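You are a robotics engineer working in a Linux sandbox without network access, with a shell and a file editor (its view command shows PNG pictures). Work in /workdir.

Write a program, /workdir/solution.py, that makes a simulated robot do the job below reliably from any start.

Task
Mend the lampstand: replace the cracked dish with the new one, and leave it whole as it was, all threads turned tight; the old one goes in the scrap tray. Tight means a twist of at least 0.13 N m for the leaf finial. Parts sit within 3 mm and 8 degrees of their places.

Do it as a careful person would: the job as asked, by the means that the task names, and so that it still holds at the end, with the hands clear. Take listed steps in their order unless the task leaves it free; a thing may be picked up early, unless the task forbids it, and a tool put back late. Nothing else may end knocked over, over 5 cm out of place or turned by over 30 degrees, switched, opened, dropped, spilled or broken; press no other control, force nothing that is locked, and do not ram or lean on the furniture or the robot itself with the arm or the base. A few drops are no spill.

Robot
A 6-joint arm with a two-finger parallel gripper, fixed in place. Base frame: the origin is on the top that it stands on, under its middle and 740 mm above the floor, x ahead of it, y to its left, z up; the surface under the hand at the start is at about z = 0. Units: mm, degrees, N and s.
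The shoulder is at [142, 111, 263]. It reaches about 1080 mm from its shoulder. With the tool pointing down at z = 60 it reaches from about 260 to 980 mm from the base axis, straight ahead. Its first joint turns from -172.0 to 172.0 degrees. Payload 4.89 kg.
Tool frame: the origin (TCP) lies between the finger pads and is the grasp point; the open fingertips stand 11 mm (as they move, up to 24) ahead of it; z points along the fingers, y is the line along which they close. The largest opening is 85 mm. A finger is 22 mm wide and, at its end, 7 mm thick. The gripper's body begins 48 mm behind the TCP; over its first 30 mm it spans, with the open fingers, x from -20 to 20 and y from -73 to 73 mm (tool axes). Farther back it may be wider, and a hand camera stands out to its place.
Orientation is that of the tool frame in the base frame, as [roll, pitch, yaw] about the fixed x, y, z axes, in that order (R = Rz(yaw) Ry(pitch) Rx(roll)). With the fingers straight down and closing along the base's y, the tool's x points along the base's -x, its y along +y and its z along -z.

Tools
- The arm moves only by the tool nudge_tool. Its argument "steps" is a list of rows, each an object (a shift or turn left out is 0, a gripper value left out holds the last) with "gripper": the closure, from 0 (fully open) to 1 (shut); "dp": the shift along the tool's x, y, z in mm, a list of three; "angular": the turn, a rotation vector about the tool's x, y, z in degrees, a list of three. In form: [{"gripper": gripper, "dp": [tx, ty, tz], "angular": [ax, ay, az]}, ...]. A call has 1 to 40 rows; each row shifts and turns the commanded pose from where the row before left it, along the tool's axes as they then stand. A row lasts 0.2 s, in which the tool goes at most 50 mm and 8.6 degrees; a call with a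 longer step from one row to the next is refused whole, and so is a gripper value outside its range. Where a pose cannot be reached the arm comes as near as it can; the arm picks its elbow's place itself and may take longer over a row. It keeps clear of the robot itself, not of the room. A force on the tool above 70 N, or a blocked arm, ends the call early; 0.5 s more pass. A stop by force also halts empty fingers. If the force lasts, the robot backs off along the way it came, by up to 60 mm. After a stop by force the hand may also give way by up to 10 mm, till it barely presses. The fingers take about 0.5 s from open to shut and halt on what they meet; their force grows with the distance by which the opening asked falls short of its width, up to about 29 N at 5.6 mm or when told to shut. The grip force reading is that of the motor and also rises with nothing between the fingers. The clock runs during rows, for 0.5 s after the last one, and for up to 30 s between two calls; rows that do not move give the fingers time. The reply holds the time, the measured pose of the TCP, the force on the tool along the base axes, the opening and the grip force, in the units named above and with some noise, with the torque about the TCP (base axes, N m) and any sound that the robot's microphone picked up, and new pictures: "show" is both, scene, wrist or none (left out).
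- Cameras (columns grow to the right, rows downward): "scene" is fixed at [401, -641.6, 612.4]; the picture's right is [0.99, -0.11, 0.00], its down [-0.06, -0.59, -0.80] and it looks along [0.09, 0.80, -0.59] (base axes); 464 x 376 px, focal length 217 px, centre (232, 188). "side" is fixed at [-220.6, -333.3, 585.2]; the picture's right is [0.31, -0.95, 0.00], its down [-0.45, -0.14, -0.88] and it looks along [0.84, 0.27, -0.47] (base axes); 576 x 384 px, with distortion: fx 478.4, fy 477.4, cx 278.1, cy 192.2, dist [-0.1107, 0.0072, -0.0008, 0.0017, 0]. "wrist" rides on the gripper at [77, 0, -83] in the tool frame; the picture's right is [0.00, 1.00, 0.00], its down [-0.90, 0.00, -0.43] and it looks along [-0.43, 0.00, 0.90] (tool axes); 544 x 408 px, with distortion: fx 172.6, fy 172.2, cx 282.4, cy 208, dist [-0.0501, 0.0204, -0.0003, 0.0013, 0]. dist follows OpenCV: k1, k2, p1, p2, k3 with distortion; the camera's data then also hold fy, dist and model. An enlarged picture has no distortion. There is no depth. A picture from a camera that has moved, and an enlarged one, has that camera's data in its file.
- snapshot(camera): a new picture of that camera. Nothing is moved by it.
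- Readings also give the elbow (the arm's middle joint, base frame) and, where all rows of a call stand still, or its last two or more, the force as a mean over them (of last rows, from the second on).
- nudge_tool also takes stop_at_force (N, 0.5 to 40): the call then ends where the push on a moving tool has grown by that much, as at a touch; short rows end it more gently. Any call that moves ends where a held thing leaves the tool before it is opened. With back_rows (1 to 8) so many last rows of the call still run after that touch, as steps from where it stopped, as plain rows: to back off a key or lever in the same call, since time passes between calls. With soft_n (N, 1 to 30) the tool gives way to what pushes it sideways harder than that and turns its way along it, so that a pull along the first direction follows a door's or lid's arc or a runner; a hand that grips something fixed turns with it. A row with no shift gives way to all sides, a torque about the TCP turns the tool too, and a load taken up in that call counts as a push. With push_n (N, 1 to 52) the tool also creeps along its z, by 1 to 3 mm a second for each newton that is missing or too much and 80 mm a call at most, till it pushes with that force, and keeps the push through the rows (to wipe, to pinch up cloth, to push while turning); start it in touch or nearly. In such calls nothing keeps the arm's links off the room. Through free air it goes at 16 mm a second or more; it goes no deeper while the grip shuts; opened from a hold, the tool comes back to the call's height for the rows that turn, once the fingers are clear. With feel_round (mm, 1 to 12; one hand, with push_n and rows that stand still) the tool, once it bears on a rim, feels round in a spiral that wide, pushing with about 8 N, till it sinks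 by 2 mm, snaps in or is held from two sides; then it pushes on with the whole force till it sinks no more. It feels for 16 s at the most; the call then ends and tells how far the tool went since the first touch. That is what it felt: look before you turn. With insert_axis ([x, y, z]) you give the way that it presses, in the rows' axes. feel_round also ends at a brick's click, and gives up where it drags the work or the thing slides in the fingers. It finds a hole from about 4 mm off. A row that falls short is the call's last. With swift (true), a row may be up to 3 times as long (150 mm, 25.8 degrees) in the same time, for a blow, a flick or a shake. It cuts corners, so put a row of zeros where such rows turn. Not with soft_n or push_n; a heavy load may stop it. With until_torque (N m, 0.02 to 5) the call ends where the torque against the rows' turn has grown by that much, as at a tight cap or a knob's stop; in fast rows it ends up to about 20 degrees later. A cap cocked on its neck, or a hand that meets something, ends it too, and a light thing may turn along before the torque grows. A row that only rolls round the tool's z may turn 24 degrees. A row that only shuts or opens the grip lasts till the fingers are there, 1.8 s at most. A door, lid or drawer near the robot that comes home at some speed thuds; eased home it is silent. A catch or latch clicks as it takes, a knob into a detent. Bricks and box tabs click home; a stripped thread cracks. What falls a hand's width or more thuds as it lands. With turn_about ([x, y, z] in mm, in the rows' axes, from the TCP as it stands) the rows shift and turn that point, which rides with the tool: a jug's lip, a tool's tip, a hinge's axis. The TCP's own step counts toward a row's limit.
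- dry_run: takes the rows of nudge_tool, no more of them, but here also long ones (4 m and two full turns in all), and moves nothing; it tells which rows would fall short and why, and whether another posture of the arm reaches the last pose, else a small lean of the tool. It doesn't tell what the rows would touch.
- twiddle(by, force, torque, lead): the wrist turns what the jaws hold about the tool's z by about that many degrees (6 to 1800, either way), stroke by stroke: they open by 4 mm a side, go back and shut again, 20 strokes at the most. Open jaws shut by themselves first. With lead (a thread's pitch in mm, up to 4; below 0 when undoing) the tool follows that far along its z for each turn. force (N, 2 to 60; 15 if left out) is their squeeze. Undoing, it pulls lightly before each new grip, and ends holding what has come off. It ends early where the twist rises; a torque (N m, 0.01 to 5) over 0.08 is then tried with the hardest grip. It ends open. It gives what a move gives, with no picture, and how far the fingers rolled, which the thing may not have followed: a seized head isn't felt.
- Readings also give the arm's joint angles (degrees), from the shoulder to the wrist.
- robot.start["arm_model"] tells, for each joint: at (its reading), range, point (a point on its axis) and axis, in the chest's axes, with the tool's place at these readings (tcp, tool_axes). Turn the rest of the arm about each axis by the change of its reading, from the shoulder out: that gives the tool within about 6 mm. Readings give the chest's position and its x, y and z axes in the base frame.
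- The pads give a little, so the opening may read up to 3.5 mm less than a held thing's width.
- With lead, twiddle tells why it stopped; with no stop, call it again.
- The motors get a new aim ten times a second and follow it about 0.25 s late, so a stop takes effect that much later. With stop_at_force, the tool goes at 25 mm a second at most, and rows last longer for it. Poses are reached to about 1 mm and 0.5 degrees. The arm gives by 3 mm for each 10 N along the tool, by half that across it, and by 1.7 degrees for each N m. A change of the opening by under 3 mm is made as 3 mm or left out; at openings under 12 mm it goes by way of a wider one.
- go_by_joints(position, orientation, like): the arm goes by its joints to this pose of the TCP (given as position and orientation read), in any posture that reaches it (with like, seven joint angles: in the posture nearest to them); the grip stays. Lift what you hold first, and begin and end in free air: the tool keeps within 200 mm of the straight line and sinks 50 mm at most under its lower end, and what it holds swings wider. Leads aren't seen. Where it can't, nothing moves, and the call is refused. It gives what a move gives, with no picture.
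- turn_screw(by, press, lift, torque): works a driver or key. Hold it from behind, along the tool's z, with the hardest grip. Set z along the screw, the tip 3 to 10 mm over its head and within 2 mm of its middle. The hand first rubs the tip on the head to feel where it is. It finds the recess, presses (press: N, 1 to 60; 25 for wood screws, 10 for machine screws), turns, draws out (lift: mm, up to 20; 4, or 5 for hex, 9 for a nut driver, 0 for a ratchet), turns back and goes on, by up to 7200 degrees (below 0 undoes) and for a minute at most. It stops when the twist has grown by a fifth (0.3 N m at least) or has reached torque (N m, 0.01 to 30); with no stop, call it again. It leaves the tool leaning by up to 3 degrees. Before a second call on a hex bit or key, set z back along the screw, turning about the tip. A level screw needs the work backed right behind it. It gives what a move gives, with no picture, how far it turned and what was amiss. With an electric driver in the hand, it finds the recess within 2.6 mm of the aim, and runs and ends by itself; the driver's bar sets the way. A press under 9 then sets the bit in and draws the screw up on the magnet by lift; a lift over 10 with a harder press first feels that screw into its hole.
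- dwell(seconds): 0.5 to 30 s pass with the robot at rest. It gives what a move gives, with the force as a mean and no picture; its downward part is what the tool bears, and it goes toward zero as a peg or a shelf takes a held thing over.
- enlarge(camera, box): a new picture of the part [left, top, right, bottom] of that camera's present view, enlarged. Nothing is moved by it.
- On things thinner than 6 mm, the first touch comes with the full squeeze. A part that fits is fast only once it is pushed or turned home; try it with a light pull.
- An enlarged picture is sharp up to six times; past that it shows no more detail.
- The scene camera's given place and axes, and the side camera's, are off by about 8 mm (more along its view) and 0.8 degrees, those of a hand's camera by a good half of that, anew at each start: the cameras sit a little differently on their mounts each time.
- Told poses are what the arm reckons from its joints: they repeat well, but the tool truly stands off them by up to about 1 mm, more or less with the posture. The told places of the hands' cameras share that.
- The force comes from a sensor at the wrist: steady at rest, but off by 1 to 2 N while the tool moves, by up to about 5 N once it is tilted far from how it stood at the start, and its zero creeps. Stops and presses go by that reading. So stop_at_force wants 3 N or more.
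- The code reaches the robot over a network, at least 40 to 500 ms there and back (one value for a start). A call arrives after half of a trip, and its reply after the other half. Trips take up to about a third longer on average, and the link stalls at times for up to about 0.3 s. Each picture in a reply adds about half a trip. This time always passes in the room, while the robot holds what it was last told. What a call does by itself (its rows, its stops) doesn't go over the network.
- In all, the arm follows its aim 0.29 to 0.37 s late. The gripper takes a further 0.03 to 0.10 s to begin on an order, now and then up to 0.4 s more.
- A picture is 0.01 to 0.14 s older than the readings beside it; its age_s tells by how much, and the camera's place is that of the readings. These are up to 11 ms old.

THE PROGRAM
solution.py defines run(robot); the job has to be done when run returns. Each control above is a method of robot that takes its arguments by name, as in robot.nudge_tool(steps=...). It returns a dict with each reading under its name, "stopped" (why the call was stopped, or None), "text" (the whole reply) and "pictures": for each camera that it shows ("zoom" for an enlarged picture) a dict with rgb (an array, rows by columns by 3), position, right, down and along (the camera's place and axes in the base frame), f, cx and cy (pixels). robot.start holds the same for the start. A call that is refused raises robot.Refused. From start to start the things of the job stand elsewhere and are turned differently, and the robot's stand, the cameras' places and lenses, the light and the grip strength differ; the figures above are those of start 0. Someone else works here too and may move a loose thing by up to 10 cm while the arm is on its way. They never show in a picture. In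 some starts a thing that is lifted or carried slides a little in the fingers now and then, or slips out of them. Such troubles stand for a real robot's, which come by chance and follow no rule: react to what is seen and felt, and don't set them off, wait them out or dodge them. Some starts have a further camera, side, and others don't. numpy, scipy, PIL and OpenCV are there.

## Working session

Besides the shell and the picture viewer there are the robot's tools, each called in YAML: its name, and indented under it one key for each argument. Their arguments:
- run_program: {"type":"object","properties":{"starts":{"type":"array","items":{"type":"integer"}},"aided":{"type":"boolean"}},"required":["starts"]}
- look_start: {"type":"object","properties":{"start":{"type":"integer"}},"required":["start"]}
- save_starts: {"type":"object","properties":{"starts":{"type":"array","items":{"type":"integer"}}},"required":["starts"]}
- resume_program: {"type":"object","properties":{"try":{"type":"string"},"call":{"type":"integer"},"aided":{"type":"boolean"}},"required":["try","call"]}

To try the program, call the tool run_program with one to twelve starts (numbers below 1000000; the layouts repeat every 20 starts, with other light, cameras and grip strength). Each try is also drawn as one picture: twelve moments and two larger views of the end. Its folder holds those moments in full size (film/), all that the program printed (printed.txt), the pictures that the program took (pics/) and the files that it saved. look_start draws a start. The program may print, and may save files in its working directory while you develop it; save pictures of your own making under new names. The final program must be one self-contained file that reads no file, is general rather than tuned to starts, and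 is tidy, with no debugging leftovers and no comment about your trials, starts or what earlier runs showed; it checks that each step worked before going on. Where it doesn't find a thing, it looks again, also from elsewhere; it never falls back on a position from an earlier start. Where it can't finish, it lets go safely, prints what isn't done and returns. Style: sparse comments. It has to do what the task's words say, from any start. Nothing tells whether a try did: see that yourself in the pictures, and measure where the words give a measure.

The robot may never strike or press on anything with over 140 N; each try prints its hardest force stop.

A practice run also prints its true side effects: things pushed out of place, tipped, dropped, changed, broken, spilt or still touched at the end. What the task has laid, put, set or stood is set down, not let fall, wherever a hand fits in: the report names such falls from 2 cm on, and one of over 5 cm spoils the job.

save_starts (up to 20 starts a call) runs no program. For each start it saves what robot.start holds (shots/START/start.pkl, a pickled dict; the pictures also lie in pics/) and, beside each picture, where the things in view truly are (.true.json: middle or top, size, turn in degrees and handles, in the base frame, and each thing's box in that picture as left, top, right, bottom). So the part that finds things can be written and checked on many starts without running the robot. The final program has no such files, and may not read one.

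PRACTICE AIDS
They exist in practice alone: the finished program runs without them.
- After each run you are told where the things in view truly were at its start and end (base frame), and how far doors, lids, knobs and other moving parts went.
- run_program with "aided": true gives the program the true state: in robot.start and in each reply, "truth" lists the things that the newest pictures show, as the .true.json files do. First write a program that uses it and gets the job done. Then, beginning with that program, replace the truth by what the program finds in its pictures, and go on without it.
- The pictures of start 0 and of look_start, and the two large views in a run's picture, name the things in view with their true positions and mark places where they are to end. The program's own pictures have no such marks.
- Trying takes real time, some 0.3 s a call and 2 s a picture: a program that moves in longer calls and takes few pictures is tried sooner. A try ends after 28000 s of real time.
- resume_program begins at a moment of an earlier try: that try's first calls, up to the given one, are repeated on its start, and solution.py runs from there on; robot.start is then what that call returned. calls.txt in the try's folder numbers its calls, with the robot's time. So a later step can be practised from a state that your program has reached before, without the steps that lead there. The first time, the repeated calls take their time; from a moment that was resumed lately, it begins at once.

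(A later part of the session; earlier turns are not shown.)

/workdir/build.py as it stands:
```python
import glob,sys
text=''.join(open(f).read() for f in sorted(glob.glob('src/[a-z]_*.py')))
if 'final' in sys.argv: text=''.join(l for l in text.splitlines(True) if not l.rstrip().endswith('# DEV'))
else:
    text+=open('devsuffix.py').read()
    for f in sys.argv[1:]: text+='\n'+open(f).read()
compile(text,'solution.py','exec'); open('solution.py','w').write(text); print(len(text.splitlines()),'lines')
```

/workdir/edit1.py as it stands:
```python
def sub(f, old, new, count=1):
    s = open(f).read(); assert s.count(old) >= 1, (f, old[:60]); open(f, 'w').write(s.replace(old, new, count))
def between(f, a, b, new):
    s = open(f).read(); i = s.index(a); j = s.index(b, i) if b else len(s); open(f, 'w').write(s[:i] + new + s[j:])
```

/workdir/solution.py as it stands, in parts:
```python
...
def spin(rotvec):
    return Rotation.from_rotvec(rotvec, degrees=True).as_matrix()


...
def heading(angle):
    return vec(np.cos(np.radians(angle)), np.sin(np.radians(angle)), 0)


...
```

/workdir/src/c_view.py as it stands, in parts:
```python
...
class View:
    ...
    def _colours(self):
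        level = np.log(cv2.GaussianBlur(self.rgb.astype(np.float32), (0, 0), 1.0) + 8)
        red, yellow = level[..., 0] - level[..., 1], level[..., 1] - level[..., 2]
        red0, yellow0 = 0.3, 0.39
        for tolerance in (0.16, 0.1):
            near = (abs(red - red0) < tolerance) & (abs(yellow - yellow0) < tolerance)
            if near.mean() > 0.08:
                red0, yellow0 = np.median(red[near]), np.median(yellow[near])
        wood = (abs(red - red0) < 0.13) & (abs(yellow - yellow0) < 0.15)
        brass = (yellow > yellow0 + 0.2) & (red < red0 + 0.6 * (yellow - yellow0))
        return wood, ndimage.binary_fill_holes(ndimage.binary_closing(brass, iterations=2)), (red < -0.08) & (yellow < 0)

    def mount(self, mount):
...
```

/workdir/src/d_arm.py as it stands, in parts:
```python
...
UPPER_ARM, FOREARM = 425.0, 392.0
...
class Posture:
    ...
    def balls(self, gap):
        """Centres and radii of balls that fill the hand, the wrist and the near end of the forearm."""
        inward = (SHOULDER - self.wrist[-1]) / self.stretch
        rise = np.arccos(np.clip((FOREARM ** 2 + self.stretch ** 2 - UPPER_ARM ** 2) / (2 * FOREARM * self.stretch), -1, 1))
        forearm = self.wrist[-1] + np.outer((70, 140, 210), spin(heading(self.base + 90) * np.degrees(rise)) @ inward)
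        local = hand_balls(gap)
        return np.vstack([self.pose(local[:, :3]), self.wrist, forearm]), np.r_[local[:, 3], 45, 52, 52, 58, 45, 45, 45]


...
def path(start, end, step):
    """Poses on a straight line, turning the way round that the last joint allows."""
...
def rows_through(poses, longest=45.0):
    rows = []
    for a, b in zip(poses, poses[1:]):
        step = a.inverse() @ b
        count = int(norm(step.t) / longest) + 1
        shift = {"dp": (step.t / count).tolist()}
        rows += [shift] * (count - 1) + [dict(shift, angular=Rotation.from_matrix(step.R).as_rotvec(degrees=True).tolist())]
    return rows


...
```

```bash
cd /workdir && sed -n 1,380p src/e_job.py
```

```text
# ---------------------------------------------------------------- finding things

FOUND = 0.48  # the agreement from which a fit is believed


class Finder:
    """Moves the hand camera about and keeps the bench up to date."""

    def __init__(self, arm):
        self.arm, self.bench = arm, arm.bench

    def in_the_way(self):
        arm = self.arm
        return [arm.fingers()] + ([(arm.load[0], arm.pose @ arm.load[1])] if arm.load else [])

    def stand(self, point, distance, tilt, yaw):
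        """Point the camera at a place, from as near the given side as there is room."""
        for inward in range(0, 400, 60):
            aim = point - inward * heading(bearing(point))
            turns = np.arange(-180, 180, 15)
            poses = [self.arm.station(aim, distance, yaw + turn, tilt) for turn in turns]
            costs = [self.bench.crowding(pose, self.arm.gap) for pose in poses] + 5 * abs(turns)
            if costs.min() > 1500: log("STAND", inward, round(min(costs.min(), 1e6)), turns[costs.argmin()], point - self.bench.lamp.t)  # DEV
            if np.isfinite(costs.min()):
                return self.arm.travel(poses[costs.argmin()])
        raise Mishap("there is no place to look from")

    def overviews(self, point):
        """Pictures from high above the point, and then from round about it."""
        ahead = bearing(point) - 15
        yield self.overview(point, ahead)
        yield self.overview(point, ahead + 110)
        for angle in range(0, 360, 60):
            if self.bench.room(place := point + 220 * heading(ahead + angle)) > 150:
                yield self.overview(place, bearing(place) - 15)

    def overview(self, point, yaw):
        self.stand(flat(point), 520, -25, yaw)
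        view = self.arm.snapshot()
        self.bench.add(view)
        return view

    def look_round(self, turn):
        arm = self.arm
        place = flat(arm.pose.t * min(1, 450 / norm(arm.pose.t[:2])), 480)
        arm.go(Pose(arm.pose.R, place))
        arm.go(Pose(hand(bearing(place) - 20 + turn, 15), place))
        return [arm.snapshot(), View(arm.robot.snapshot(camera="scene")["pictures"]["scene"])]

    def survey(self):
        """Find the lamp and calibrate the hand camera on it."""
        bench, shape = self.bench, lamp_shape(self.bench.stack)
        views = [View(picture) for picture in self.arm.robot.start["pictures"].values()]
        for turn in (0, -60, 60, -120, 120):
            if (lamp := see_lamp(views, shape)) is not None:
                bench.lamp = lamp
                bench.lamp = see_lamp([self.overview(lamp.t, bearing(lamp.t) - 15)], shape) or lamp
                if self.calibrate(shape):
                    return
            views = self.look_round(turn)
        raise GiveUp("the lampstand wasn't found")

    def calibrate(self, shape):
        arm, bench = self.arm, self.bench
        bench.account(bench.lamp, 110)
        views = []
        for turn, tilt, aside in ((45, 0, 105), (45, 0, -20), (135, 25, 0), (-45, 25, 0), (-135, 0, -20), (-135, 0, 105)):
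            yaw = bearing(bench.lamp.t) - 15 + turn
            self.stand(bench.lamp(UP * 160) + aside * heading(yaw), 245, tilt, yaw)
            if aside <= 0:
                bench.add(arm.snapshot())
            views.append(arm.zoom(bench.lamp(UP * 140), 100))
        lamp, mount = calibrate(views, shape, bench.lamp)
        scores = [quality([view], shape, lamp) for view in views]
        log("calibrate", lamp.t, mount, vec(*scores), off("vase stem", lamp))  # DEV
        if min(scores) < FOUND:
            return False
        bench.lamp, arm.mount = lamp, mount
        return self.on_rod(FINIAL, views)

    def on_rod(self, name, views):
        """Whether the pictures show the part in its place on the rod; notes how the finial stands."""
        bench, part = self.bench, PARTS[name]
        others = bench.bodies(but=name)
        pose = bench.lamp @ upright(UP * part.seat)
        if name == FINIAL:
            tries = [pose.shifted(UP * z).turned(yaw, pose.t) for z in (0, 2, 4, 6) for yaw in range(0, 180, 6)]
            pose = max(tries, key=lambda p: quality(views, part.shape, p, others))
        fit = refine(views, part.shape, pose, (0.5, 0.5, 1, 0, 0, 4 * (name == FINIAL)), others)
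        score = quality(views, part.shape, fit, others)
        log("on_rod", name, round(score, 2), fit.t - bench.lamp.t, round(fit.yaw, 1), off(name, fit))  # DEV
        if score < FOUND or abs(fit.t[2] - pose.t[2]) > 3:
            return False
        if name == FINIAL:
            bench.finial = upright(UP * (fit.t[2] - bench.lamp.t[2]), fit.yaw)
        return True

    def check_lamp(self):
        """Refit the lamp from where the hand is; returns the picture."""
        bench, shape = self.bench, lamp_shape(self.bench.stack)
        view = self.arm.zoom(bench.lamp(UP * 130), 90)
        lamp, score = locate([view], shape, bench.lamp, self.in_the_way() + bench.bodies()[1:])
        log("lamp", len(bench.stack), round(score, 2), lamp.t - bench.lamp.t, off("lamp foot", lamp))  # DEV
        if score < FOUND:
            raise Mishap("the lampstand isn't where it was")
        bench.lamp = lamp
        return view

    def check_rod(self):
        """The place of the rod's tip."""
        self.check_lamp()
        lamp = self.bench.lamp
        views = [self.arm.zoom(lamp(UP * ROD_TOP), 30)]
        tip = refine(views, ROD_TIP, slide(views, ROD_TIP, lamp, 2.4, 0.4)[0], (1, 1, 0, 0, 0, 0), reaches=(0.8, 0.5))
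        log("rod", round(quality(views, ROD_TIP, tip), 2), tip.t - lamp.t)  # DEV
        return (tip if quality(views, ROD_TIP, tip) > FOUND else lamp)(UP * ROD_TOP)

    def check_part(self, name):
        """Refit a part from where the hand is."""
        bench, shape = self.bench, PARTS[name].shape
        if name in bench.stack:
            view = self.check_lamp()
            others = bench.bodies(but=name) + self.in_the_way()
            pose = refine([view], shape, bench.pose_of(name), (0.5, 0.5, 0.5, 0, 0, 0), others)
            score = quality([view], shape, pose, others)
        else:
            view = self.arm.zoom(bench.loose[name](shape.middle), shape.size + 20)
            pose, score = locate([view], shape, bench.loose[name], bench.bodies(but=name) + self.in_the_way())
        log("part", name, round(score, 2), pose.t - bench.pose_of(name).t, off(name, pose))  # DEV
        if score < FOUND:
            raise Mishap("it isn't where it should be")
        if name in bench.loose:
            bench.loose[name] = pose

    def check_load(self):
        """Refit the held part in the fingers; False if it wasn't made out."""
        arm = self.arm
        shape, expected = arm.load
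        view = arm.zoom((arm.pose @ expected)(shape.middle), shape.size + 12)
        view.told = arm.camera
        view.mount(arm.mount)
        pose, score = see_held(view, shape, expected, arm.gap)
        log("load", round(score, 2), pose.t - expected.t, Rotation.from_matrix(pose.R @ expected.R.T).as_rotvec(degrees=True), off(DEV["name"], arm.pose @ pose))  # DEV
        if score > FOUND:
            arm.load = shape, pose
        return score > FOUND

    def find_lamp(self, perhaps=()):
        """Find the lamp again, perhaps with a further part on it; returns close pictures from two sides."""
        bench = self.bench
        shapes = [lamp_shape(stack) for stack in {bench.stack, bench.stack + perhaps}]
        overviews = self.overviews(bench.lamp.t)
        while True:
            views = []
            for turn in (50, -50):
                self.stand(bench.lamp(UP * 150), 255, 25, bearing(bench.lamp.t) - 15 + turn)
                views.append(self.arm.zoom(bench.lamp(UP * 125), 115))
            lamp, score = max((locate(views, shape, bench.lamp, bench.bodies()[1:], half=21) for shape in shapes),
                              key=lambda fit: fit[1])
            log("find_lamp", round(score, 2), lamp.t, off("lamp foot", lamp))  # DEV
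            if score > 0.8 * FOUND:
                bench.lamp = lamp
                bench.account(lamp, 110)
                return views
            lamp = next(filter(None, (see_lamp([view], shape) for view in overviews for shape in shapes)), None)
            if lamp is None:
                raise GiveUp("the lampstand wasn't found again")
            bench.lamp = lamp.shifted(UP * bench.lamp.t[2])

    def find_tray(self):
        bench = self.bench
        tray = next(filter(None, map(see_tray, self.overviews((bench.tray or bench.lamp).t))), None)
        if tray is None:
            raise GiveUp("the scrap tray wasn't found")
        log("tray", tray.t, off("scrap tray", tray))  # DEV
        bench.tray = tray
        bench.account(tray, 125)

    def find_part(self, name, near):
        """Search the table for a part, and then the dishes that it may have fallen into."""
        bench, shape = self.bench, PARTS[name].shape
        bench.loose.pop(name, None)
        tried = []
        for count, view in enumerate(self.overviews(near)):
            patches = [(norm(place - flat(near)), abs(np.log(area / np.pi / shape.radius ** 2)), place)
                       for place, area in strays(view, bench.bodies())]
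            places = [flat(place, bench.lamp.t[2]) for away, misfit, place in
                      sorted(patches, key=lambda p: p[0] + 200 * p[1]) if away < 450 and misfit < 1.6]
            log("strays", name, [p - bench.lamp.t for p in places])  # DEV
            fresh = len(tried)
            for place in places:
                close = [i for i, other in enumerate(tried) if norm(place - other) < 20]
                if len(close) < 2 and max(close, default=-1) < fresh and len(tried) < fresh + 3:
                    tried.append(place)
                    bench.account(upright(place), shape.size + 10)
                    if self.examine(name, place, [place], max(22, 0.8 * shape.radius)):
                        return
            for dish in (OLD, NEW, WICK_DISH) if count == 1 else ():
                if dish != name and (pose := bench.pose_of(dish)) is not None and norm((pose.t - near)[:2]) < 200:
                    ring = [pose(0.62 * PARTS[dish].shape.radius * heading(a) + UP * 5) for a in range(0, 360, 60)]
                    if self.examine(name, pose.t, ring, 17):
                        return
        raise GiveUp(f"the {name} wasn't found")

    def examine(self, name, middle, places, half):
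        """Look closely from three sides for a part that rests near one of the places."""
        bench, shape = self.bench, PARTS[name].shape
        beside = (middle - bench.lamp.t)[:2]
        near_lamp = 15 < norm(beside) < 200
        views = []
        for turn in (-65, 0, 65) if near_lamp else (-120, 0, 120):
            yaw = (bearing(-beside) if near_lamp else bearing(middle) - 15) + turn
            self.stand(middle + UP * 15, 350, 0, yaw)
            views.append(self.arm.zoom(middle + UP * 15, shape.size + half + norm(places[0] - middle) + 10))
        pose, score = see_fallen(views, shape, places, half, bench.bodies())
        log("examine", name, round(score, 2), pose(shape.middle) - bench.lamp.t, "lean %.0f" % pose.lean, off(name, pose))  # DEV
        if len(places) > 1 and score > 0.7 * FOUND:
            place = flat(pose(shape.middle), places[0][2])
            return self.examine(name, place, [place], 22)
        if score < FOUND:
            return False
        if pose.lean < 4:
            on_table = abs(pose.t[2] - bench.lamp.t[2]) < 2
            pose = upright(flat(pose.t, bench.lamp.t[2]) if on_table else pose.t, pose.yaw)
        bench.loose[name] = pose
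        return True


# ---------------------------------------------------------------- the job

TIGHT, TIGHTEST = 0.2, 0.3  # N m: well over the 0.13 asked, and too little to turn the lamp
STEEPEST = 62.0  # the most that the hand leans
WINDUP = 24.0  # degrees past whole turns from where the thread takes to where it is tight


def proper_grips(part):
    turns = range(0, 360, 15 if part.shape.leaf is None else 180)
    return [Pose(hand(turn, part.tilt), UP * part.hold) @ upright(-UP * GRIP_DEPTH) for turn in turns]


def ways_to_set_down(shape):
    """Leans and heights over the table at which to let a part go, best first; a dish rights itself from its edge."""
    leans = (30, 45, 60, 70, 80) if shape.radius > shape.height else (90,)
    return [(0, height) for height in (0, 4, 8, 12)] + [(lean, 0) for lean in leans]


def rescue_grips(part):
    """Grips across the part's waists with their widths, each with a penalty that is least if it can be stood up."""
    found = []
    for low, high, width in part.waists:
        waist, tip, balls = np.outer(np.linspace(low, high, 12), UP), fingertip(width), hand_balls(width)
        for tilt, hold, depth in product(range(-140, 141, 5), np.linspace(low - 4, high + 3, 8), (3, 5, 8)):
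            grip = Pose(hand(0, tilt), UP * hold) @ upright(UP * (depth - tip))
            on_pad = grip.inverse()(waist)
            margin = np.sort(np.minimum(11 - abs(on_pad[:, 0]), tip - on_pad[:, 2]))[-5]
            for lean, height in ways_to_set_down(part.shape) if margin > 2 else ():
                tool = part.shape.resting(spin(vec(0, np.copysign(lean, tilt), 0)), UP * height) @ grip
                lowest = (tool(balls[:, :3])[:, 2] - balls[:, 3]).min()
                if lowest > 2 and tool.lean > 180 - STEEPEST:
                    penalty = (20000 + 40 * lean) * (lean > 0) + 30 * max(6 + height - lowest, 0) ** 2
                    found.append((penalty + 400 * max(7 - margin, 0) ** 2, grip, width))
                    break
    return sorted(found, key=lambda f: f[0])


class Job:
    def __init__(self, robot):
        self.bench = Bench()
        self.arm = Arm(robot, self.bench)
        self.finder = Finder(self.arm)
        self.part, self.leaf_yaw = FINIAL, None
        self.tight = False
        self.laid, self.failed = set(), []

    def cost(self, pose, gap, but=None, along=None):
        """How badly a tool pose suits, with the way to it; poses that went wrong before count as bad."""
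        total = abs(Posture(pose).roll - Posture(self.arm.pose).roll)
        for back in (0, 25, 60, 110):
            total += self.bench.crowding(pose.shifted(back * (-pose.R[:, 2] if along is None else along)), gap, but)
            if np.isinf(total):
                break
        return total + 3000 * sum(norm(pose.t - bad.t) < 25 and abs(pose.R - bad.R).max() < 0.3 for bad in self.failed)

    def way_out(self, name, grip):
        return UP if name in self.bench.stack else -grip.R[:, 2]

    def clear_of(self, name, grip):
        """The grip drawn back till the fingertips are well over the part, and over the rod it is on."""
        top = self.bench.pose_of(name)(PARTS[name].shape.skin)[:, 2].max()
        if name in self.bench.stack:
            top = max(top, self.bench.lamp.t[2] + ROD_TOP)
        way = self.way_out(name, grip)
        return grip.shifted(way * (top + 26 - grip(UP * 24)[2]) / way[2])

    def cheapest(self, tools, costs):
        """The index of the best tool pose, or None; the robot is asked about those that lean far."""
        for index in np.argsort(costs)[:25]:
            if np.isfinite(costs[index]) and (tools[index].lean > 150 or self.arm.can_reach(tools[index])):
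                return index
        return None

    def plan_grip(self, name):
        """A grip in the part's frame, the width it closes to, and whether it is the proper one."""
        part, pose = PARTS[name], self.bench.pose_of(name)
        if pose.lean < 5:
            grips = proper_grips(part)
            costs = [self.cost(pose @ g, part.opening, name, self.way_out(name, pose @ g)) for g in grips]
            if np.isfinite(min(costs)):
                return grips[np.argmin(costs)], part.width, True
        best = {}
        for penalty, grip, width in rescue_grips(part) if name in self.bench.loose else ():
            opening = min(width + 16, 85)
            for turn in range(0, 360, 10):
                turned = upright(0 * UP, turn) @ grip
                tool = pose @ turned
                kind = tuple(np.round(tool.R[:, ::2].ravel() * 4))
                if tool.lean > 180 - STEEPEST and abs(tool.R[2, 1]) < 0.6 and penalty < best.get(kind, (np.inf,))[0]:
                    closed = tool @ upright(UP * (fingertip(width) - fingertip(opening)))
                    cost = penalty + 4000 * tool.R[2, 1] ** 2 + self.cost(closed, opening)
                    if cost < best.get(kind, (np.inf,))[0]:
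                        best[kind] = cost, turned, width
        found = list(best.values())
        index = self.cheapest([pose @ grip for _, grip, _ in found], [cost for cost, _, _ in found])
        if index is None:
            raise GiveUp(f"the {name} lies where the fingers can't take it")
        log("rescue", round(found[index][0]), "of", len(found), "lean %.0f" % (180 - (pose @ found[index][1]).lean), "to part %.0f" % (180 - found[index][1].lean), found[index][1](UP * 18), found[index][2])  # DEV
        return *found[index][1:], False

    def approach(self, name, grip):
        """Look at the part once more and bring the open fingers round it."""
        arm, bench = self.arm, self.bench
        self.failed.append(bench.pose_of(name) @ grip)
        arm.travel(self.clear_of(name, bench.pose_of(name) @ grip))
        self.finder.check_part(name)
        target = bench.pose_of(name) @ grip
        arm.go(self.clear_of(name, target))
        if not arm.go(target, step=5, touch=8):
            raise Mishap("the fingers met something on the way to it")
        arm.settle(target)
        self.failed.pop()

    def close(self, width):
        self.arm.jaws(0)
        log("close", width, self.arm.gap, self.arm.force)  # DEV
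        if abs(self.arm.gap - width) > 4:
            raise Mishap("the fingers didn't close on it")

    def pick(self, name):
        """Take the part and lift it clear; False if it had to be taken in a makeshift grip."""
        arm, bench, part = self.arm, self.bench, PARTS[name]
        grip, width, proper = self.plan_grip(name)
        arm.jaws(part.opening if proper else width + 16)
        self.approach(name, grip)
        lifts = [UP * 8, self.way_out(name, arm.pose) * (12 if proper else 70)]
        if name == FINIAL and name in bench.stack:
            self.unscrew()
        else:
            self.close(width)
            if name in bench.stack:
                lifts = [UP * (ROD_TOP - part.seat + 15)]
        bench.stack = tuple(other for other in bench.stack if other != name)
        bench.loose.pop(name, None)
        self.laid.discard(name)
        arm.load, start = (part.shape, grip.inverse()), arm.pose
        if not all(arm.shift(lift, step=5, touch=14) for lift in lifts):
            arm.go(start, step=3, touch=14)
            arm.load = None
            self.failed.append(start)
            raise Mishap("it didn't come free")
        return proper

    def release(self, name):
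        arm, pose = self.arm, self.bench.pose_of(name)
        arm.load = None
        arm.jaws(max(PARTS[name].opening, arm.gap + 14))
        arm.go(drawn_in(self.clear_of(name, arm.pose)), step=15)
        if pose.lean < 5:
            self.finder.check_part(name)
```

```bash
cd /workdir && sed -n 380,720p src/e_job.py; cat devsuffix.py
```

```text
            self.finder.check_part(name)
        else:
            self.clear_hand()
            self.finder.find_part(name, pose.t)

    def placing(self, name, place, along=None):
        """A pose for the held part at the place that leaves the hand room: upright, or else as near it as can be."""
        shape, in_hand = self.arm.load
        for lean, height in ways_to_set_down(shape) if along is None else [(0, 0)]:
            poses = [shape.resting(spin(UP * yaw) @ spin(in_hand.R[1] * side), place + UP * height)
                     for side in {lean, -lean} for yaw in range(0, 360, 15)]
            tools = [pose @ in_hand.inverse() for pose in poses]
            costs = [self.cost(tool, max(PARTS[name].opening, self.arm.gap), along=along)
                     if tool.lean > 174 - STEEPEST else np.inf for tool in tools]
            if lean == 90:
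                costs = np.add(costs, [self.cost_to_raise(pose) for pose in poses])
            if (index := self.cheapest(tools, costs)) is not None:
                return poses[index]
        raise GiveUp(f"there is no way to set the {name} down")

    def cost_to_raise(self, pose):
        """How badly a lying pose suits the leaning grip that will stand the part up."""
        yaw, place = bearing(pose.R[:, 2]), pose.t + UP * 25
        return min(30000, *(self.cost(Pose(axes, place), 40) for axes in (hand(yaw, -58), hand(yaw + 180, 42))))

    def set_down(self, name, place):
        arm = self.arm
        pose = self.placing(name, place)
        self.failed.append(pose @ arm.load[1].inverse())
        arm.travel(pose.shifted(UP * 30) @ arm.load[1].inverse())
        self.finder.check_load()
        pose = self.placing(name, place)
        target = pose @ arm.load[1].inverse()
        arm.travel(target.shifted(UP * 30))
        if arm.press(25, 7, step=4):
            raise Mishap("something is in the way where it should go")
        if not arm.press(17, 4.5):
            raise Mishap("nothing took its weight")
        log("down", name, "lean %.0f" % pose.lean, arm.pose.t - target.t)  # DEV
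        self.failed.pop()
        self.bench.loose[name] = PARTS[name].shape.resting(pose.R, place)
        self.laid.add(name)
        self.release(name)

    def park(self, name):
        bench = self.bench
        cells = bench.cells[abs(norm(bench.cells - flat(SHOULDER)) - 560) < 170]
        room, away = bench.room(cells), norm(cells - flat(bench.lamp.t))
        cost = np.where((room > PARTS[name].shape.radius + 30) & (away > 180), away - np.minimum(room, 220), np.inf)
        for other, pose in bench.loose.items():
            gap = norm(cells - flat(pose.t)) - PARTS[other].shape.size
            cost += np.where(gap < PARTS[name].shape.radius + 65, np.inf, (other == NEW) * (160 - gap).clip(0))
        if bench.tray is not None:
            cost[norm(cells - bench.tray.t) < 220] = np.inf
        if np.isinf(cost.min()):
            raise GiveUp("there is no free place on the table")
        log("park", name, cells[cost.argmin()] - bench.lamp.t, room[cost.argmin()])  # DEV
        self.set_down(name, flat(cells[cost.argmin()], bench.lamp.t[2]))

    def scrap(self, name):
        bench = self.bench
        bench.tray = see_tray(self.arm.snapshot()) or bench.tray
        self.set_down(name, flat(bench.tray.t, bench.lamp.t[2] + TRAY_FLOOR))
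        self.finder.find_tray()

    def mount(self, name):
        arm, bench, part = self.arm, self.bench, PARTS[name]
        pose = self.placing(name, bench.lamp(UP * part.seat), UP)
        if name == FINIAL:
            poses = [upright(pose.t, self.leaf_yaw + WINDUP + turn) for turn in (0, 180)]
            pose = poses[self.best_for_turning([p @ arm.load[1].inverse() for p in poses], 1)]
        over = pose.shifted(UP * (ROD_TOP + 25 - part.seat)) @ arm.load[1].inverse()
        arm.travel(over.shifted(-heading(bearing(over.R[:, 0])) * max(75, 2.1 * part.shape.radius)))
        tip = self.finder.check_rod()
        if not self.finder.check_load():
            raise Mishap("it sits badly in the fingers")
        target = Pose(pose.R, tip) @ arm.load[1].inverse()
        arm.go(target.shifted(UP * 20))
        rings = [1.7 * heading(a) for a in range(0, 360, 60)] + [3.2 * heading(a) for a in range(15, 360, 30)]
        for offset in [0 * UP] + rings:
            arm.settle(target.shifted(offset + UP * 4))
            arm.press(14, 5)
            log("try", name, offset[:2], arm.pose.t - target.t, arm.force)  # DEV
            if self.start_thread(tip) if name == FINIAL else arm.pose.t[2] < target.t[2] - 5:
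                break
            arm.shift(UP * 5)
        else:
            raise Mishap("its hole didn't find the rod")
        if name == FINIAL:
            bench.stack += (name,)
            return self.tighten()
        self.lower(target.t[2] - ROD_TOP + part.seat)
        bench.stack += (name,)
        self.release(name)

    def lower(self, height):
        """Slide the held part down the rod till the tool is at this height, easing it where it binds."""
        arm = self.arm
        for _ in range(6):
            free = arm.force
            if arm.pose.t[2] < height + 6 or not arm.press(arm.pose.t[2] - height - 4, 9, step=4):
                arm.press(arm.pose.t[2] - height + 5, 5)
            log("lower", round(arm.pose.t[2] - height, 1), arm.force, bool(arm.stopped))  # DEV
            if arm.pose.t[2] < height + 2.5:
                return
            arm.shift(UP * 3 + flat(arm.force - free).clip(-6, 6) / 5)
        arm.shift(UP * (self.bench.lamp.t[2] + ROD_TOP + 10 - (arm.pose @ arm.load[1]).t[2]), step=4, touch=14)
        raise Mishap("it didn't go down to its seat")

    def best_for_turning(self, poses, way):
        """The index of the pose from which the last joint turns farthest; way 1 is to tighten."""
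        costs = [way * p.roll if p.reachable else np.inf for p in map(Posture, poses)]
        if np.isinf(min(costs)):
            raise GiveUp("the finial is out of reach")
        return int(np.argmin(costs))

    def stroke(self, way):
        return way * min(180, ROLL_LIMIT - 2 - way * Posture(self.arm.pose).roll)

    def follow_finial(self, start):
        """Note how far the finial has turned with the hand."""
        turn = Posture(self.arm.pose).yaw - Posture(start).yaw
        height = np.clip(self.bench.finial.t[2] + turn / 360, PARTS[FINIAL].seat, ROD_TOP - 2)
        self.bench.finial = upright(UP * height, bearing(self.arm.pose.R[:, 1]) - 90)

    def regrip(self, way):
        """Take the leaf afresh with room to turn it; returns the twist that the empty hand reads."""
        arm = self.arm
        poses = [self.bench.pose_of(FINIAL) @ grip for grip in proper_grips(PARTS[FINIAL])]
        target = poses[self.best_for_turning(poses, way)]
        arm.jaws(PARTS[FINIAL].opening)
        if abs(back := Posture(target).roll - Posture(arm.pose).roll) > 20:
            arm.roll(back)
        arm.settle(target)
        zero = arm.twist
        self.close(PARTS[FINIAL].width)
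        return zero

    def holds_fast(self, pull=3.5):
        """Pull lightly on the finial."""
        arm = self.arm
        height = arm.pose.t[2]
        arm.run([{"dp": (arm.pose.R.T @ UP * pull / 3).tolist()}] * 3 + [{}])
        log("pull", round(arm.pose.t[2] - height, 1), arm.force, round(self.bench.finial.t[2], 1))  # DEV
        return arm.pose.t[2] - height < 1.4

    def unscrew(self):
        arm = self.arm
        for count in range(40):
            self.regrip(-1)
            start = arm.pose
            turned = arm.roll(self.stroke(-1), step=22.5 if count else 6)
            self.follow_finial(start)
            if not turned:
                raise Mishap("it didn't turn")
            if not self.holds_fast():
                return
        raise GiveUp("the finial doesn't come off")

    def start_thread(self, tip):
        """Turn the finial on the rod's tip with a light push; True if its thread has taken."""
        arm = self.arm
        start = arm.pose
        angles = np.linspace(0, self.stroke(1), 31)
        pushed = [start.turned(-angle, tip).shifted(-UP * (1.5 + angle / 360)) for angle in angles]
        arm.run(rows_through([start] + pushed[:1] * 3 + pushed), until_torque=0.12)
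        if not self.holds_fast(pull=5):
            return False
        self.bench.finial = upright(UP * (ROD_TOP - 3))
        self.follow_finial(start)
        arm.load = None
        return True

    def tighten(self):
        arm = self.arm
        for _ in range(40):
            self.regrip(1)
            start = arm.pose
            free = arm.roll(self.stroke(1), step=6 if self.bench.finial.t[2] < PARTS[FINIAL].seat + 1.5 else 12,
                            until_torque=0.08)
            self.follow_finial(start)
            log("stroke", free, round(self.bench.finial.t[2], 1), round(self.bench.finial.yaw), arm.force, arm.twist)  # DEV
            if not free and self.pull_tight():
                self.tight = True
                arm.jaws(PARTS[FINIAL].opening)
                return arm.go(self.clear_of(FINIAL, arm.pose), step=15)
        raise GiveUp("the finial doesn't come tight")

    def pull_tight(self):
        """Creep on till the twist is enough and, if it can be, the leaf stands as it stood."""
        arm = self.arm
        zero = self.regrip(1)
        twists = [0.0]
        for _ in range(25):
            start = arm.pose
            arm.roll(2)
            arm.rest()
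            self.follow_finial(start)
            twists.append(arm.twist - zero)
            twist, short = np.mean(twists[-3:]), wrap(self.bench.finial.yaw - self.leaf_yaw, 180)
            log("  creep", round(short, 1), round(twists[-1], 2))  # DEV
            if twist > TIGHTEST or twist > TIGHT and not 1 < short < 20:
                break
        return twist > TIGHT

    def recover(self, name):
        """Get the hand clear and find out afresh where things are."""
        arm, bench, finder = self.arm, self.bench, self.finder
        near, held = (bench.pose_of(name) or arm.pose).t, arm.load
        self.clear_hand()
        if held:
            finder.find_lamp()
        else:
            bench.stack = tuple(other for other in bench.stack if other != name)
            bench.loose.pop(name, None)
            fits = all(PARTS[other].seat < PARTS[name].seat for other in bench.stack)
            views = finder.find_lamp((name,) if fits else ())
            if fits and finder.on_rod(name, views):
                bench.stack += (name,)
            else:
                finder.find_part(name, near)
        if name == OLD:
            finder.find_tray()

    def clear_hand(self):
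        """Set down what is held, open the fingers and rise."""
        arm = self.arm
        if arm.load:
            self.park(self.part)
        arm.jaws(max(arm.gap, PARTS[self.part].opening))
        if self.part not in self.bench.stack and arm.pose.lean < 150:
            arm.go(drawn_in(arm.pose.shifted(-60 * arm.pose.R[:, 2])), step=15)
        arm.go(drawn_in(arm.pose.shifted(UP * max(20, 280 - arm.pose.t[2]))), step=20)
        arm.jaws(85)

    def parked(self, name):
        pose = self.bench.loose.get(name)
        return pose is not None and pose.lean < 5 and norm(pose.t - self.bench.lamp.t) > 150

    def scrapped(self, name):
        pose = self.bench.loose.get(name)
        return pose is not None and name in self.laid and pose.lean < 5 and \
            abs(self.bench.tray.inverse()(pose(PARTS[name].shape.skin))[:, :2]).max() < TRAY_SIDE / 2

    def mounted(self, name):
        return name in self.bench.stack and (name != FINIAL or self.tight)

    def achieve(self, name, action, done):
        """Take the part and act with it till it is done, looking afresh after each mishap."""
        self.part, self.failed, lost = name, [], False
        DEV["name"] = name  # DEV
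        for _ in range(14):
            try:
                if lost:
                    self.recover(name)
                    lost = False
                if done(name):
                    return
                log("==", name, action.__name__)  # DEV
                if action == self.mount and name in self.bench.stack:
                    self.arm.jaws(PARTS[name].opening)
                    self.approach(name, self.plan_grip(name)[0])
                    self.tighten()
                elif self.pick(name):
                    action(name)
                else:
                    self.park(name)
            except (Mishap, self.arm.robot.Refused) as mishap:
                log("MISHAP", mishap, self.arm.pose.t - self.bench.lamp.t)  # DEV
                print(f"{name}: {mishap}; looking again")
                lost = True
        raise GiveUp(f"the {name} couldn't be put in its place")

    def mend(self):
        bench, finder = self.bench, self.finder
        finder.survey()
        self.leaf_yaw = bench.finial.yaw
        finder.find_tray()
        finder.find_part(NEW, bench.lamp.t)
        for name in (FINIAL, WICK_DISH, VASE):
            self.achieve(name, self.park, self.parked)
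        try:
            self.achieve(OLD, self.scrap, self.scrapped)
        except GiveUp as reason:
            if OLD in bench.stack:
                raise
            print(f"{reason}; going on with the lampstand")
            self.clear_hand()
        for name in MENDED:
            self.achieve(name, self.mount, self.mounted)
        self.inspect()

    def inspect(self):
        """Look the finished work over."""
        bench, finder = self.bench, self.finder
        views = finder.find_lamp()
        for name in bench.stack:
            if not finder.on_rod(name, views):
                raise GiveUp(f"the {name} isn't seen in its place")
        log("END", round(wrap(bench.finial.yaw - self.leaf_yaw, 180), 1), bench.finial.t)  # DEV
        if self.scrapped(OLD):
            finder.find_tray()
            try:
                finder.check_part(OLD)
            except Mishap:
                finder.find_part(OLD, bench.tray.t)
            self.achieve(OLD, self.scrap, self.scrapped)

    def undone(self):
        steps = [(f"putting the {name} on", name in self.bench.stack) for name in MENDED]
        steps += [("tightening the finial", self.tight), ("scrapping the cracked dish", self.scrapped(OLD))]
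        return [step for step, done in steps if not done]

    def give_up(self):
        """Let go safely, on the spot if the held part can't be parked."""
        arm = self.arm
        for _ in range(2):
            with suppress(Exception):
                return self.clear_hand()
            with suppress(Exception):
                if arm.load:
                    arm.press(arm.pose.t[2], 6, step=4)
            arm.load = None


def run(robot):
    job = Job(robot)
    try:
        job.mend()
        left = job.undone()
    except Exception as reason:
        log("FAIL", reason, __import__("traceback").format_exc()[-600:])  # DEV
        print(f"Stopped: {reason}")
        job.give_up()
        left = job.undone() or ["the last check"]
    if left:
        print("Not done: " + ", ".join(left))
    else:
        print("Done: the new dish is on, the finial is tight and the cracked dish is in the tray")


import pickle, sys
np.set_printoptions(precision=1, suppress=True, linewidth=200)
DEV = {"clock": 0, "n": 0, "truth": None, "name": None, "lines": []}
def log(*a):
    DEV["lines"].append("%4.0f #%d " % (DEV["clock"], DEV["n"]) + " ".join(str(x) for x in a))
    open("log.txt", "w").write("\n".join(DEV["lines"]) + "\n")
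def keep(arm, reply, camera):
    DEV["n"] += 1; DEV["truth"] = reply.get("truth")
    f = sys._getframe(3); tag = f.f_code.co_name; b = arm.bench
    pk = lambda p: None if p is None else (p.R, p.t)
    pickle.dump(dict(cam=reply["pictures"][camera], p=arm.pose.t, R=arm.pose.R, gap=arm.gap, truth=DEV["truth"], mount=arm.mount, name=DEV["name"],
                     load=arm.load and pk(arm.load[1]), lamp=pk(b.lamp), tray=pk(b.tray), stack=b.stack, finial=pk(b.finial), loose={k: pk(v) for k, v in b.loose.items()}),
                open("d%03d_%s.pkl" % (DEV["n"], tag), "wb"))
def off(name, pose):
    for t in DEV["truth"] or []:
        if t["name"] == name:
            c = np.array(t.get("centre", t.get("top")), float)
            if name in PARTS and pose.t[2] > -50 and not (name == "vase stem" and pose.t[2] < 5 and c[2] > 100):
                return "T:%s tilt %s yaw %s" % (pose(PARTS[name].shape.middle) - c, t.get("tilt"), t.get("yaw"))
            return "T:%s" % (pose.t - c)[:2]
    return ""
```

```bash
cd /workdir && cat > /tmp/e.py <<'EOF'
import sys; sys.path.insert(0,'/workdir')
from edit1 import *
sub('src/c_view.py', '''        return wood, ndimage.binary_fill_holes(ndimage.binary_closing(brass, iterations=2)), (red < -0.08) & (yellow < 0)
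''', '''        blue = (red < -0.08) & (yellow < 0)
        return wood, ndimage.binary_fill_holes(ndimage.binary_closing(brass, iterations=2)), blue
''')
sub('src/d_arm.py', '''        rise = np.arccos(np.clip((FOREARM ** 2 + self.stretch ** 2 - UPPER_ARM ** 2) / (2 * FOREARM * self.stretch), -1, 1))
        forearm = self.wrist[-1] + np.outer((70, 140, 210), spin(heading(self.base + 90) * np.degrees(rise)) @ inward)
''', '''        cosine = (FOREARM ** 2 + self.stretch ** 2 - UPPER_ARM ** 2) / (2 * FOREARM * self.stretch)
        rise = np.degrees(np.arccos(np.clip(cosine, -1, 1)))
        forearm = self.wrist[-1] + np.outer((70, 140, 210), spin(heading(self.base + 90) * rise) @ inward)
''')
sub('src/d_arm.py', '''        shift = {"dp": (step.t / count).tolist()}
        rows += [shift] * (count - 1) + [dict(shift, angular=Rotation.from_matrix(step.R).as_rotvec(degrees=True).tolist())]
''', '''        shift = {"dp": (step.t / count).tolist()}
        turn = Rotation.from_matrix(step.R).as_rotvec(degrees=True).tolist()
        rows += [shift] * (count - 1) + [dict(shift, angular=turn)]
''')
sub('src/e_job.py', '''        views = []
        for turn, tilt, aside in ((45, 0, 105), (45, 0, -20), (135, 25, 0), (-45, 25, 0), (-135, 0, -20), (-135, 0, 105)):
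''', '''        views = []
        stations = (45, 0, 105), (45, 0, -20), (135, 25, 0), (-45, 25, 0), (-135, 0, -20), (-135, 0, 105)
        for turn, tilt, aside in stations:
''')
EOF
python /tmp/e.py && python build.py final && awk 'length>120' solution.py | wc -l && cp solution.py /tmp/final_a.py && python build.py && ls runs | tail -5; cat rep.py
```

```text
1523 lines
0
1576 lines
023_start14
023_start15
023_start16
023_start17
024_start16
import sys,glob,re
run=sys.argv[1]; pat=sys.argv[2] if len(sys.argv)>2 else 'MISHAP|SHORT|FAIL|END|HEARD'; n=int(sys.argv[3]) if len(sys.argv)>3 else 12
for d in sorted(glob.glob(f'runs/{run}_start*'),key=lambda x:int(x.split('start')[1])):
    try: L=[l.strip()[:150] for l in open(d+'/log.txt') if re.search(pat,l)]
    except OSError: L=['no log']
    print('--',d.split('_')[1]); print('\n'.join(L[:n]))
```

```bash
cd /workdir && python build.py final && md5sum solution.py
```

```text
1523 lines
14493f2f54f37972366751b824db6238  solution.py
```

run_program:
  starts: [1000,1001,1002,1003,1004,1005,1006,1007,1008,1009]

```text
start 1000: the program ran to its end; ended at 685 s after 389 calls; force stops 0; side effects: none; picture: runs/025_start1000/film.png
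truly, at the start (base frame, mm): new dish middle [833.0, -119.0, 12.0], turned -90.0 degrees; vase stem middle [600.0, -90.0, 128.0], turned 0.0 degrees; small wick dish middle [600.0, -90.0, 160.0], turned 0.0 degrees; leaf finial middle [600.0, -90.0, 199.0], turned 0.0 degrees; cracked dish middle [600.0, -90.0, 94.0], turned 0.0 degrees; scrap tray top [800.0, 55.0, 4.0], turned 0.0 degrees
truly, at the end (base frame, mm): new dish middle [601.0, -90.0, 94.0], turned -149.0 degrees; vase stem middle [601.0, -90.0, 128.0], turned 29.0 degrees; small wick dish middle [600.0, -90.0, 160.0], turned 21.0 degrees; leaf finial middle [600.0, -90.0, 199.0], turned -180.0 degrees; cracked dish middle [800.0, 58.0, 16.0], turned -97.0 degrees; scrap tray top [800.0, 55.0, 4.0], turned 0.0 degrees; scrap tray middle [800.0, 55.0, 9.0], turned 0.0 degrees
Done: the new dish is on, the finial is tight and the cracked dish is in the tray

start 1001: the program ran to its end; ended at 684 s after 383 calls; force stops 0; side effects: none; picture: runs/025_start1001/film.png
truly, at the start (base frame, mm): new dish middle [683.0, -469.0, 12.0], turned -143.0 degrees; vase stem middle [538.0, -240.0, 128.0], turned -45.0 degrees; small wick dish middle [538.0, -240.0, 160.0], turned -45.0 degrees; leaf finial middle [538.0, -240.0, 199.0], turned -45.0 degrees; cracked dish middle [537.0, -240.0, 94.0], turned -45.0 degrees; scrap tray top [781.0, -279.0, 4.0], turned -45.0 degrees
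truly, at the end (base frame, mm): new dish middle [536.0, -238.0, 94.0], turned -158.0 degrees; vase stem middle [536.0, -238.0, 128.0], turned -18.0 degrees; small wick dish middle [536.0, -238.0, 160.0], turned -68.0 degrees; leaf finial middle [537.0, -239.0, 199.0], turned 135.0 degrees; cracked dish middle [783.0, -277.0, 16.0], turned 67.0 degrees; scrap tray top [781.0, -279.0, 4.0], turned -45.0 degrees; scrap tray middle [781.0, -279.0, 9.0], turned -45.0 degrees
Done: the new dish is on, the finial is tight and the cracked dish is in the tray

start 1002: the program ran to its end; ended at 671 s after 384 calls; force stops 0; side effects: none; picture: runs/025_start1002/film.png
truly, at the start (base frame, mm): new dish middle [709.0, -403.0, 12.0], turned -128.0 degrees; vase stem middle [573.0, -205.0, 128.0], turned -45.0 degrees; small wick dish middle [573.0, -205.0, 160.0], turned -45.0 degrees; leaf finial middle [573.0, -205.0, 199.0], turned -45.0 degrees; cracked dish middle [573.0, -205.0, 94.0], turned -45.0 degrees; scrap tray top [817.0, -244.0, 4.0], turned -45.0 degrees; leaflet middle [694.0, 95.0, 133.0], turned -56.0 degrees; lamp foot middle [573.0, -205.0, 90.0], turned -45.0 degrees
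truly, at the end (base frame, mm): new dish middle [573.0, -207.0, 94.0], turned -129.0 degrees; vase stem middle [572.0, -207.0, 128.0], turned -16.0 degrees; small wick dish middle [573.0, -207.0, 160.0], turned -67.0 degrees; leaf finial middle [573.0, -206.0, 199.0], turned 137.0 degrees; cracked dish middle [821.0, -244.0, 16.0], turned 75.0 degrees; scrap tray top [817.0, -244.0, 4.0], turned -45.0 degrees; scrap tray middle [817.0, -244.0, 9.0], turned -45.0 degrees
Done: the new dish is on, the finial is tight and the cracked dish is in the tray

start 1003: the program ran to its end; ended at 656 s after 389 calls; force stops 0; side effects: none; picture: runs/025_start1003/film.png
truly, at the start (base frame, mm): new dish middle [540.0, -534.0, 12.0], turned 170.0 degrees; vase stem middle [502.0, -276.0, 128.0], turned -45.0 degrees; small wick dish middle [502.0, -276.0, 160.0], turned -45.0 degrees; leaf finial middle [502.0, -276.0, 199.0], turned -45.0 degrees; cracked dish middle [502.0, -276.0, 94.0], turned -45.0 degrees; scrap tray top [746.0, -314.0, 4.0], turned -45.0 degrees; lamp foot middle [502.0, -276.0, 90.0], turned -45.0 degrees
truly, at the end (base frame, mm): new dish middle [501.0, -273.0, 94.0], turned -173.0 degrees; vase stem middle [501.0, -273.0, 128.0], turned -75.0 degrees; small wick dish middle [501.0, -273.0, 160.0], turned -34.0 degrees; leaf finial middle [501.0, -273.0, 199.0], turned 131.0 degrees; cracked dish middle [748.0, -313.0, 16.0], turned 105.0 degrees; scrap tray top [746.0, -314.0, 4.0], turned -45.0 degrees; scrap tray middle [746.0, -314.0, 9.0], turned -45.0 degrees
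Done: the new dish is on, the finial is tight and the cracked dish is in the tray

start 1004: the program ran to its end; ended at 771 s after 423 calls; force stops 0; side effects: none; picture: runs/025_start1004/film.png
truly, at the start (base frame, mm): new dish middle [617.0, -383.0, 12.0], turned 107.0 degrees; vase stem middle [537.0, -169.0, 128.0], turned -45.0 degrees; small wick dish middle [537.0, -169.0, 160.0], turned -45.0 degrees; leaf finial middle [537.0, -169.0, 199.0], turned -45.0 degrees; cracked dish middle [537.0, -169.0, 94.0], turned -45.0 degrees; scrap tray top [781.0, -208.0, 4.0], turned -45.0 degrees; lamp foot middle [537.0, -169.0, 90.0], turned -45.0 degrees
truly, at the end (base frame, mm): new dish middle [537.0, -169.0, 94.0], turned 122.0 degrees; vase stem middle [537.0, -170.0, 128.0], turned -74.0 degrees; small wick dish middle [537.0, -169.0, 160.0], turned -160.0 degrees; leaf finial middle [537.0, -169.0, 199.0], turned -45.0 degrees; cracked dish middle [785.0, -208.0, 16.0], turned -113.0 degrees; scrap tray top [781.0, -208.0, 4.0], turned -45.0 degrees; scrap tray middle [781.0, -208.0, 9.0], turned -45.0 degrees
leaf finial: a part slipped out of the fingers; looking again
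Done: the new dish is on, the finial is tight and the cracked dish is in the tray

start 1005: the program ran to its end; ended at 723 s after 381 calls; force stops 0; side effects: none; picture: runs/025_start1005/film.png
truly, at the start (base frame, mm): new dish middle [551.0, -454.0, 12.0], turned -121.0 degrees; vase stem middle [538.0, -240.0, 128.0], turned -45.0 degrees; small wick dish middle [538.0, -240.0, 160.0], turned -45.0 degrees; leaf finial middle [538.0, -240.0, 199.0], turned -45.0 degrees; cracked dish middle [537.0, -240.0, 94.0], turned -45.0 degrees; scrap tray top [781.0, -279.0, 4.0], turned -45.0 degrees; lamp foot middle [537.0, -240.0, 90.0], turned -45.0 degrees
truly, at the end (base frame, mm): new dish middle [536.0, -240.0, 94.0], turned -97.0 degrees; vase stem middle [536.0, -241.0, 128.0], turned -1.0 degrees; small wick dish middle [536.0, -240.0, 160.0], turned -67.0 degrees; leaf finial middle [537.0, -240.0, 199.0], turned 137.0 degrees; cracked dish middle [784.0, -281.0, 16.0], turned 67.0 degrees; scrap tray top [781.0, -279.0, 4.0], turned -45.0 degrees; scrap tray middle [781.0, -279.0, 9.0], turned -45.0 degrees; leaflet middle [749.0, 42.0, 133.0], turned -45.0 degrees
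Done: the new dish is on, the finial is tight and the cracked dish is in the tray

start 1006: the program ran to its end; ended at 944 s after 432 calls; force stops 0; side effects: none; picture: runs/025_start1006/film.png
truly, at the start (base frame, mm): new dish middle [665.0, -449.0, 12.0], turned 179.0 degrees; vase stem middle [538.0, -240.0, 128.0], turned -45.0 degrees; small wick dish middle [538.0, -240.0, 160.0], turned -45.0 degrees; leaf finial middle [538.0, -240.0, 199.0], turned -45.0 degrees; cracked dish middle [537.0, -240.0, 94.0], turned -45.0 degrees; scrap tray top [781.0, -279.0, 4.0], turned -45.0 degrees; leaflet middle [754.0, 26.0, 133.0], turned -45.0 degrees
truly, at the end (base frame, mm): new dish middle [538.0, -240.0, 94.0], turned -173.0 degrees; vase stem middle [538.0, -241.0, 128.0], turned -78.0 degrees; small wick dish middle [538.0, -240.0, 160.0], turned -71.0 degrees; leaf finial middle [538.0, -240.0, 199.0], turned -45.0 degrees; cracked dish middle [784.0, -276.0, 16.0], turned 135.0 degrees; scrap tray top [781.0, -279.0, 4.0], turned -45.0 degrees; scrap tray middle [781.0, -279.0, 9.0], turned -45.0 degrees; leaflet middle [754.0, 26.0, 133.0], turned -45.0 degrees
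new dish: a part slipped out of the fingers; looking again
new dish: a part slipped out of the fingers; looking again
Done: the new dish is on, the finial is tight and the cracked dish is in the tray

start 1007: the program ran to its end; ended at 827 s after 385 calls; force stops 0; side effects: none; picture: runs/025_start1007/film.png
truly, at the start (base frame, mm): new dish middle [589.0, -386.0, 12.0], turned 93.0 degrees; vase stem middle [502.0, -134.0, 128.0], turned -45.0 degrees; small wick dish middle [502.0, -134.0, 160.0], turned -45.0 degrees; leaf finial middle [502.0, -134.0, 199.0], turned -45.0 degrees; cracked dish middle [502.0, -134.0, 94.0], turned -45.0 degrees; scrap tray top [746.0, -173.0, 4.0], turned -45.0 degrees
truly, at the end (base frame, mm): new dish middle [501.0, -133.0, 94.0], turned 112.0 degrees; vase stem middle [503.0, -132.0, 128.0], turned 177.0 degrees; small wick dish middle [503.0, -132.0, 160.0], turned -60.0 degrees; leaf finial middle [502.0, -133.0, 199.0], turned -44.0 degrees; cracked dish middle [748.0, -172.0, 16.0], turned -82.0 degrees; scrap tray top [746.0, -173.0, 4.0], turned -45.0 degrees; scrap tray middle [746.0, -173.0, 9.0], turned -45.0 degrees
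Done: the new dish is on, the finial is tight and the cracked dish is in the tray

start 1008: the program ran to its end; ended at 756 s after 414 calls; force stops 0; side effects: none; picture: runs/025_start1008/film.png
truly, at the start (base frame, mm): new dish middle [701.0, -510.0, 12.0], turned 84.0 degrees; vase stem middle [608.0, -240.0, 128.0], turned -45.0 degrees; small wick dish middle [608.0, -240.0, 160.0], turned -45.0 degrees; leaf finial middle [608.0, -240.0, 199.0], turned -45.0 degrees; cracked dish middle [608.0, -240.0, 94.0], turned -45.0 degrees; scrap tray top [852.0, -279.0, 4.0], turned -45.0 degrees; leaflet middle [695.0, 45.0, 133.0], turned -55.0 degrees
truly, at the end (base frame, mm): new dish middle [610.0, -239.0, 94.0], turned 115.0 degrees; vase stem middle [610.0, -239.0, 128.0], turned -75.0 degrees; small wick dish middle [610.0, -239.0, 160.0], turned -75.0 degrees; leaf finial middle [609.0, -240.0, 199.0], turned -46.0 degrees; cracked dish middle [855.0, -278.0, 16.0], turned 172.0 degrees; scrap tray top [852.0, -279.0, 4.0], turned -45.0 degrees; scrap tray middle [852.0, -279.0, 9.0], turned -45.0 degrees
new dish: a part slipped out of the fingers; looking again
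Done: the new dish is on, the finial is tight and the cracked dish is in the tray

start 1009: the program ran to its end; ended at 830 s after 451 calls; force stops 0; side effects: none; picture: runs/025_start1009/film.png
truly, at the start (base frame, mm): new dish middle [803.0, -201.0, 12.0], turned -99.0 degrees; vase stem middle [600.0, -90.0, 128.0], turned 0.0 degrees; small wick dish middle [600.0, -90.0, 160.0], turned 0.0 degrees; leaf finial middle [600.0, -90.0, 199.0], turned 0.0 degrees; cracked dish middle [600.0, -90.0, 94.0], turned 0.0 degrees; scrap tray top [800.0, 55.0, 4.0], turned 0.0 degrees; lamp foot middle [600.0, -90.0, 90.0], turned 0.0 degrees; leaflet middle [454.0, 247.0, 133.0], turned 3.0 degrees
truly, at the end (base frame, mm): new dish middle [600.0, -92.0, 94.0], turned -99.0 degrees; vase stem middle [600.0, -92.0, 128.0], turned -40.0 degrees; small wick dish middle [601.0, -92.0, 160.0], turned -19.0 degrees; leaf finial middle [600.0, -91.0, 199.0], turned -180.0 degrees; cracked dish middle [801.0, 57.0, 16.0], turned -82.0 degrees; scrap tray top [800.0, 55.0, 4.0], turned 0.0 degrees; lamp foot middle [600.0, -91.0, 90.0], turned 0.0 degrees
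new dish: it isn't where it should be; looking again
new dish: a part slipped out of the fingers; looking again
Done: the new dish is on, the finial is tight and the cracked dish is in the tray
```

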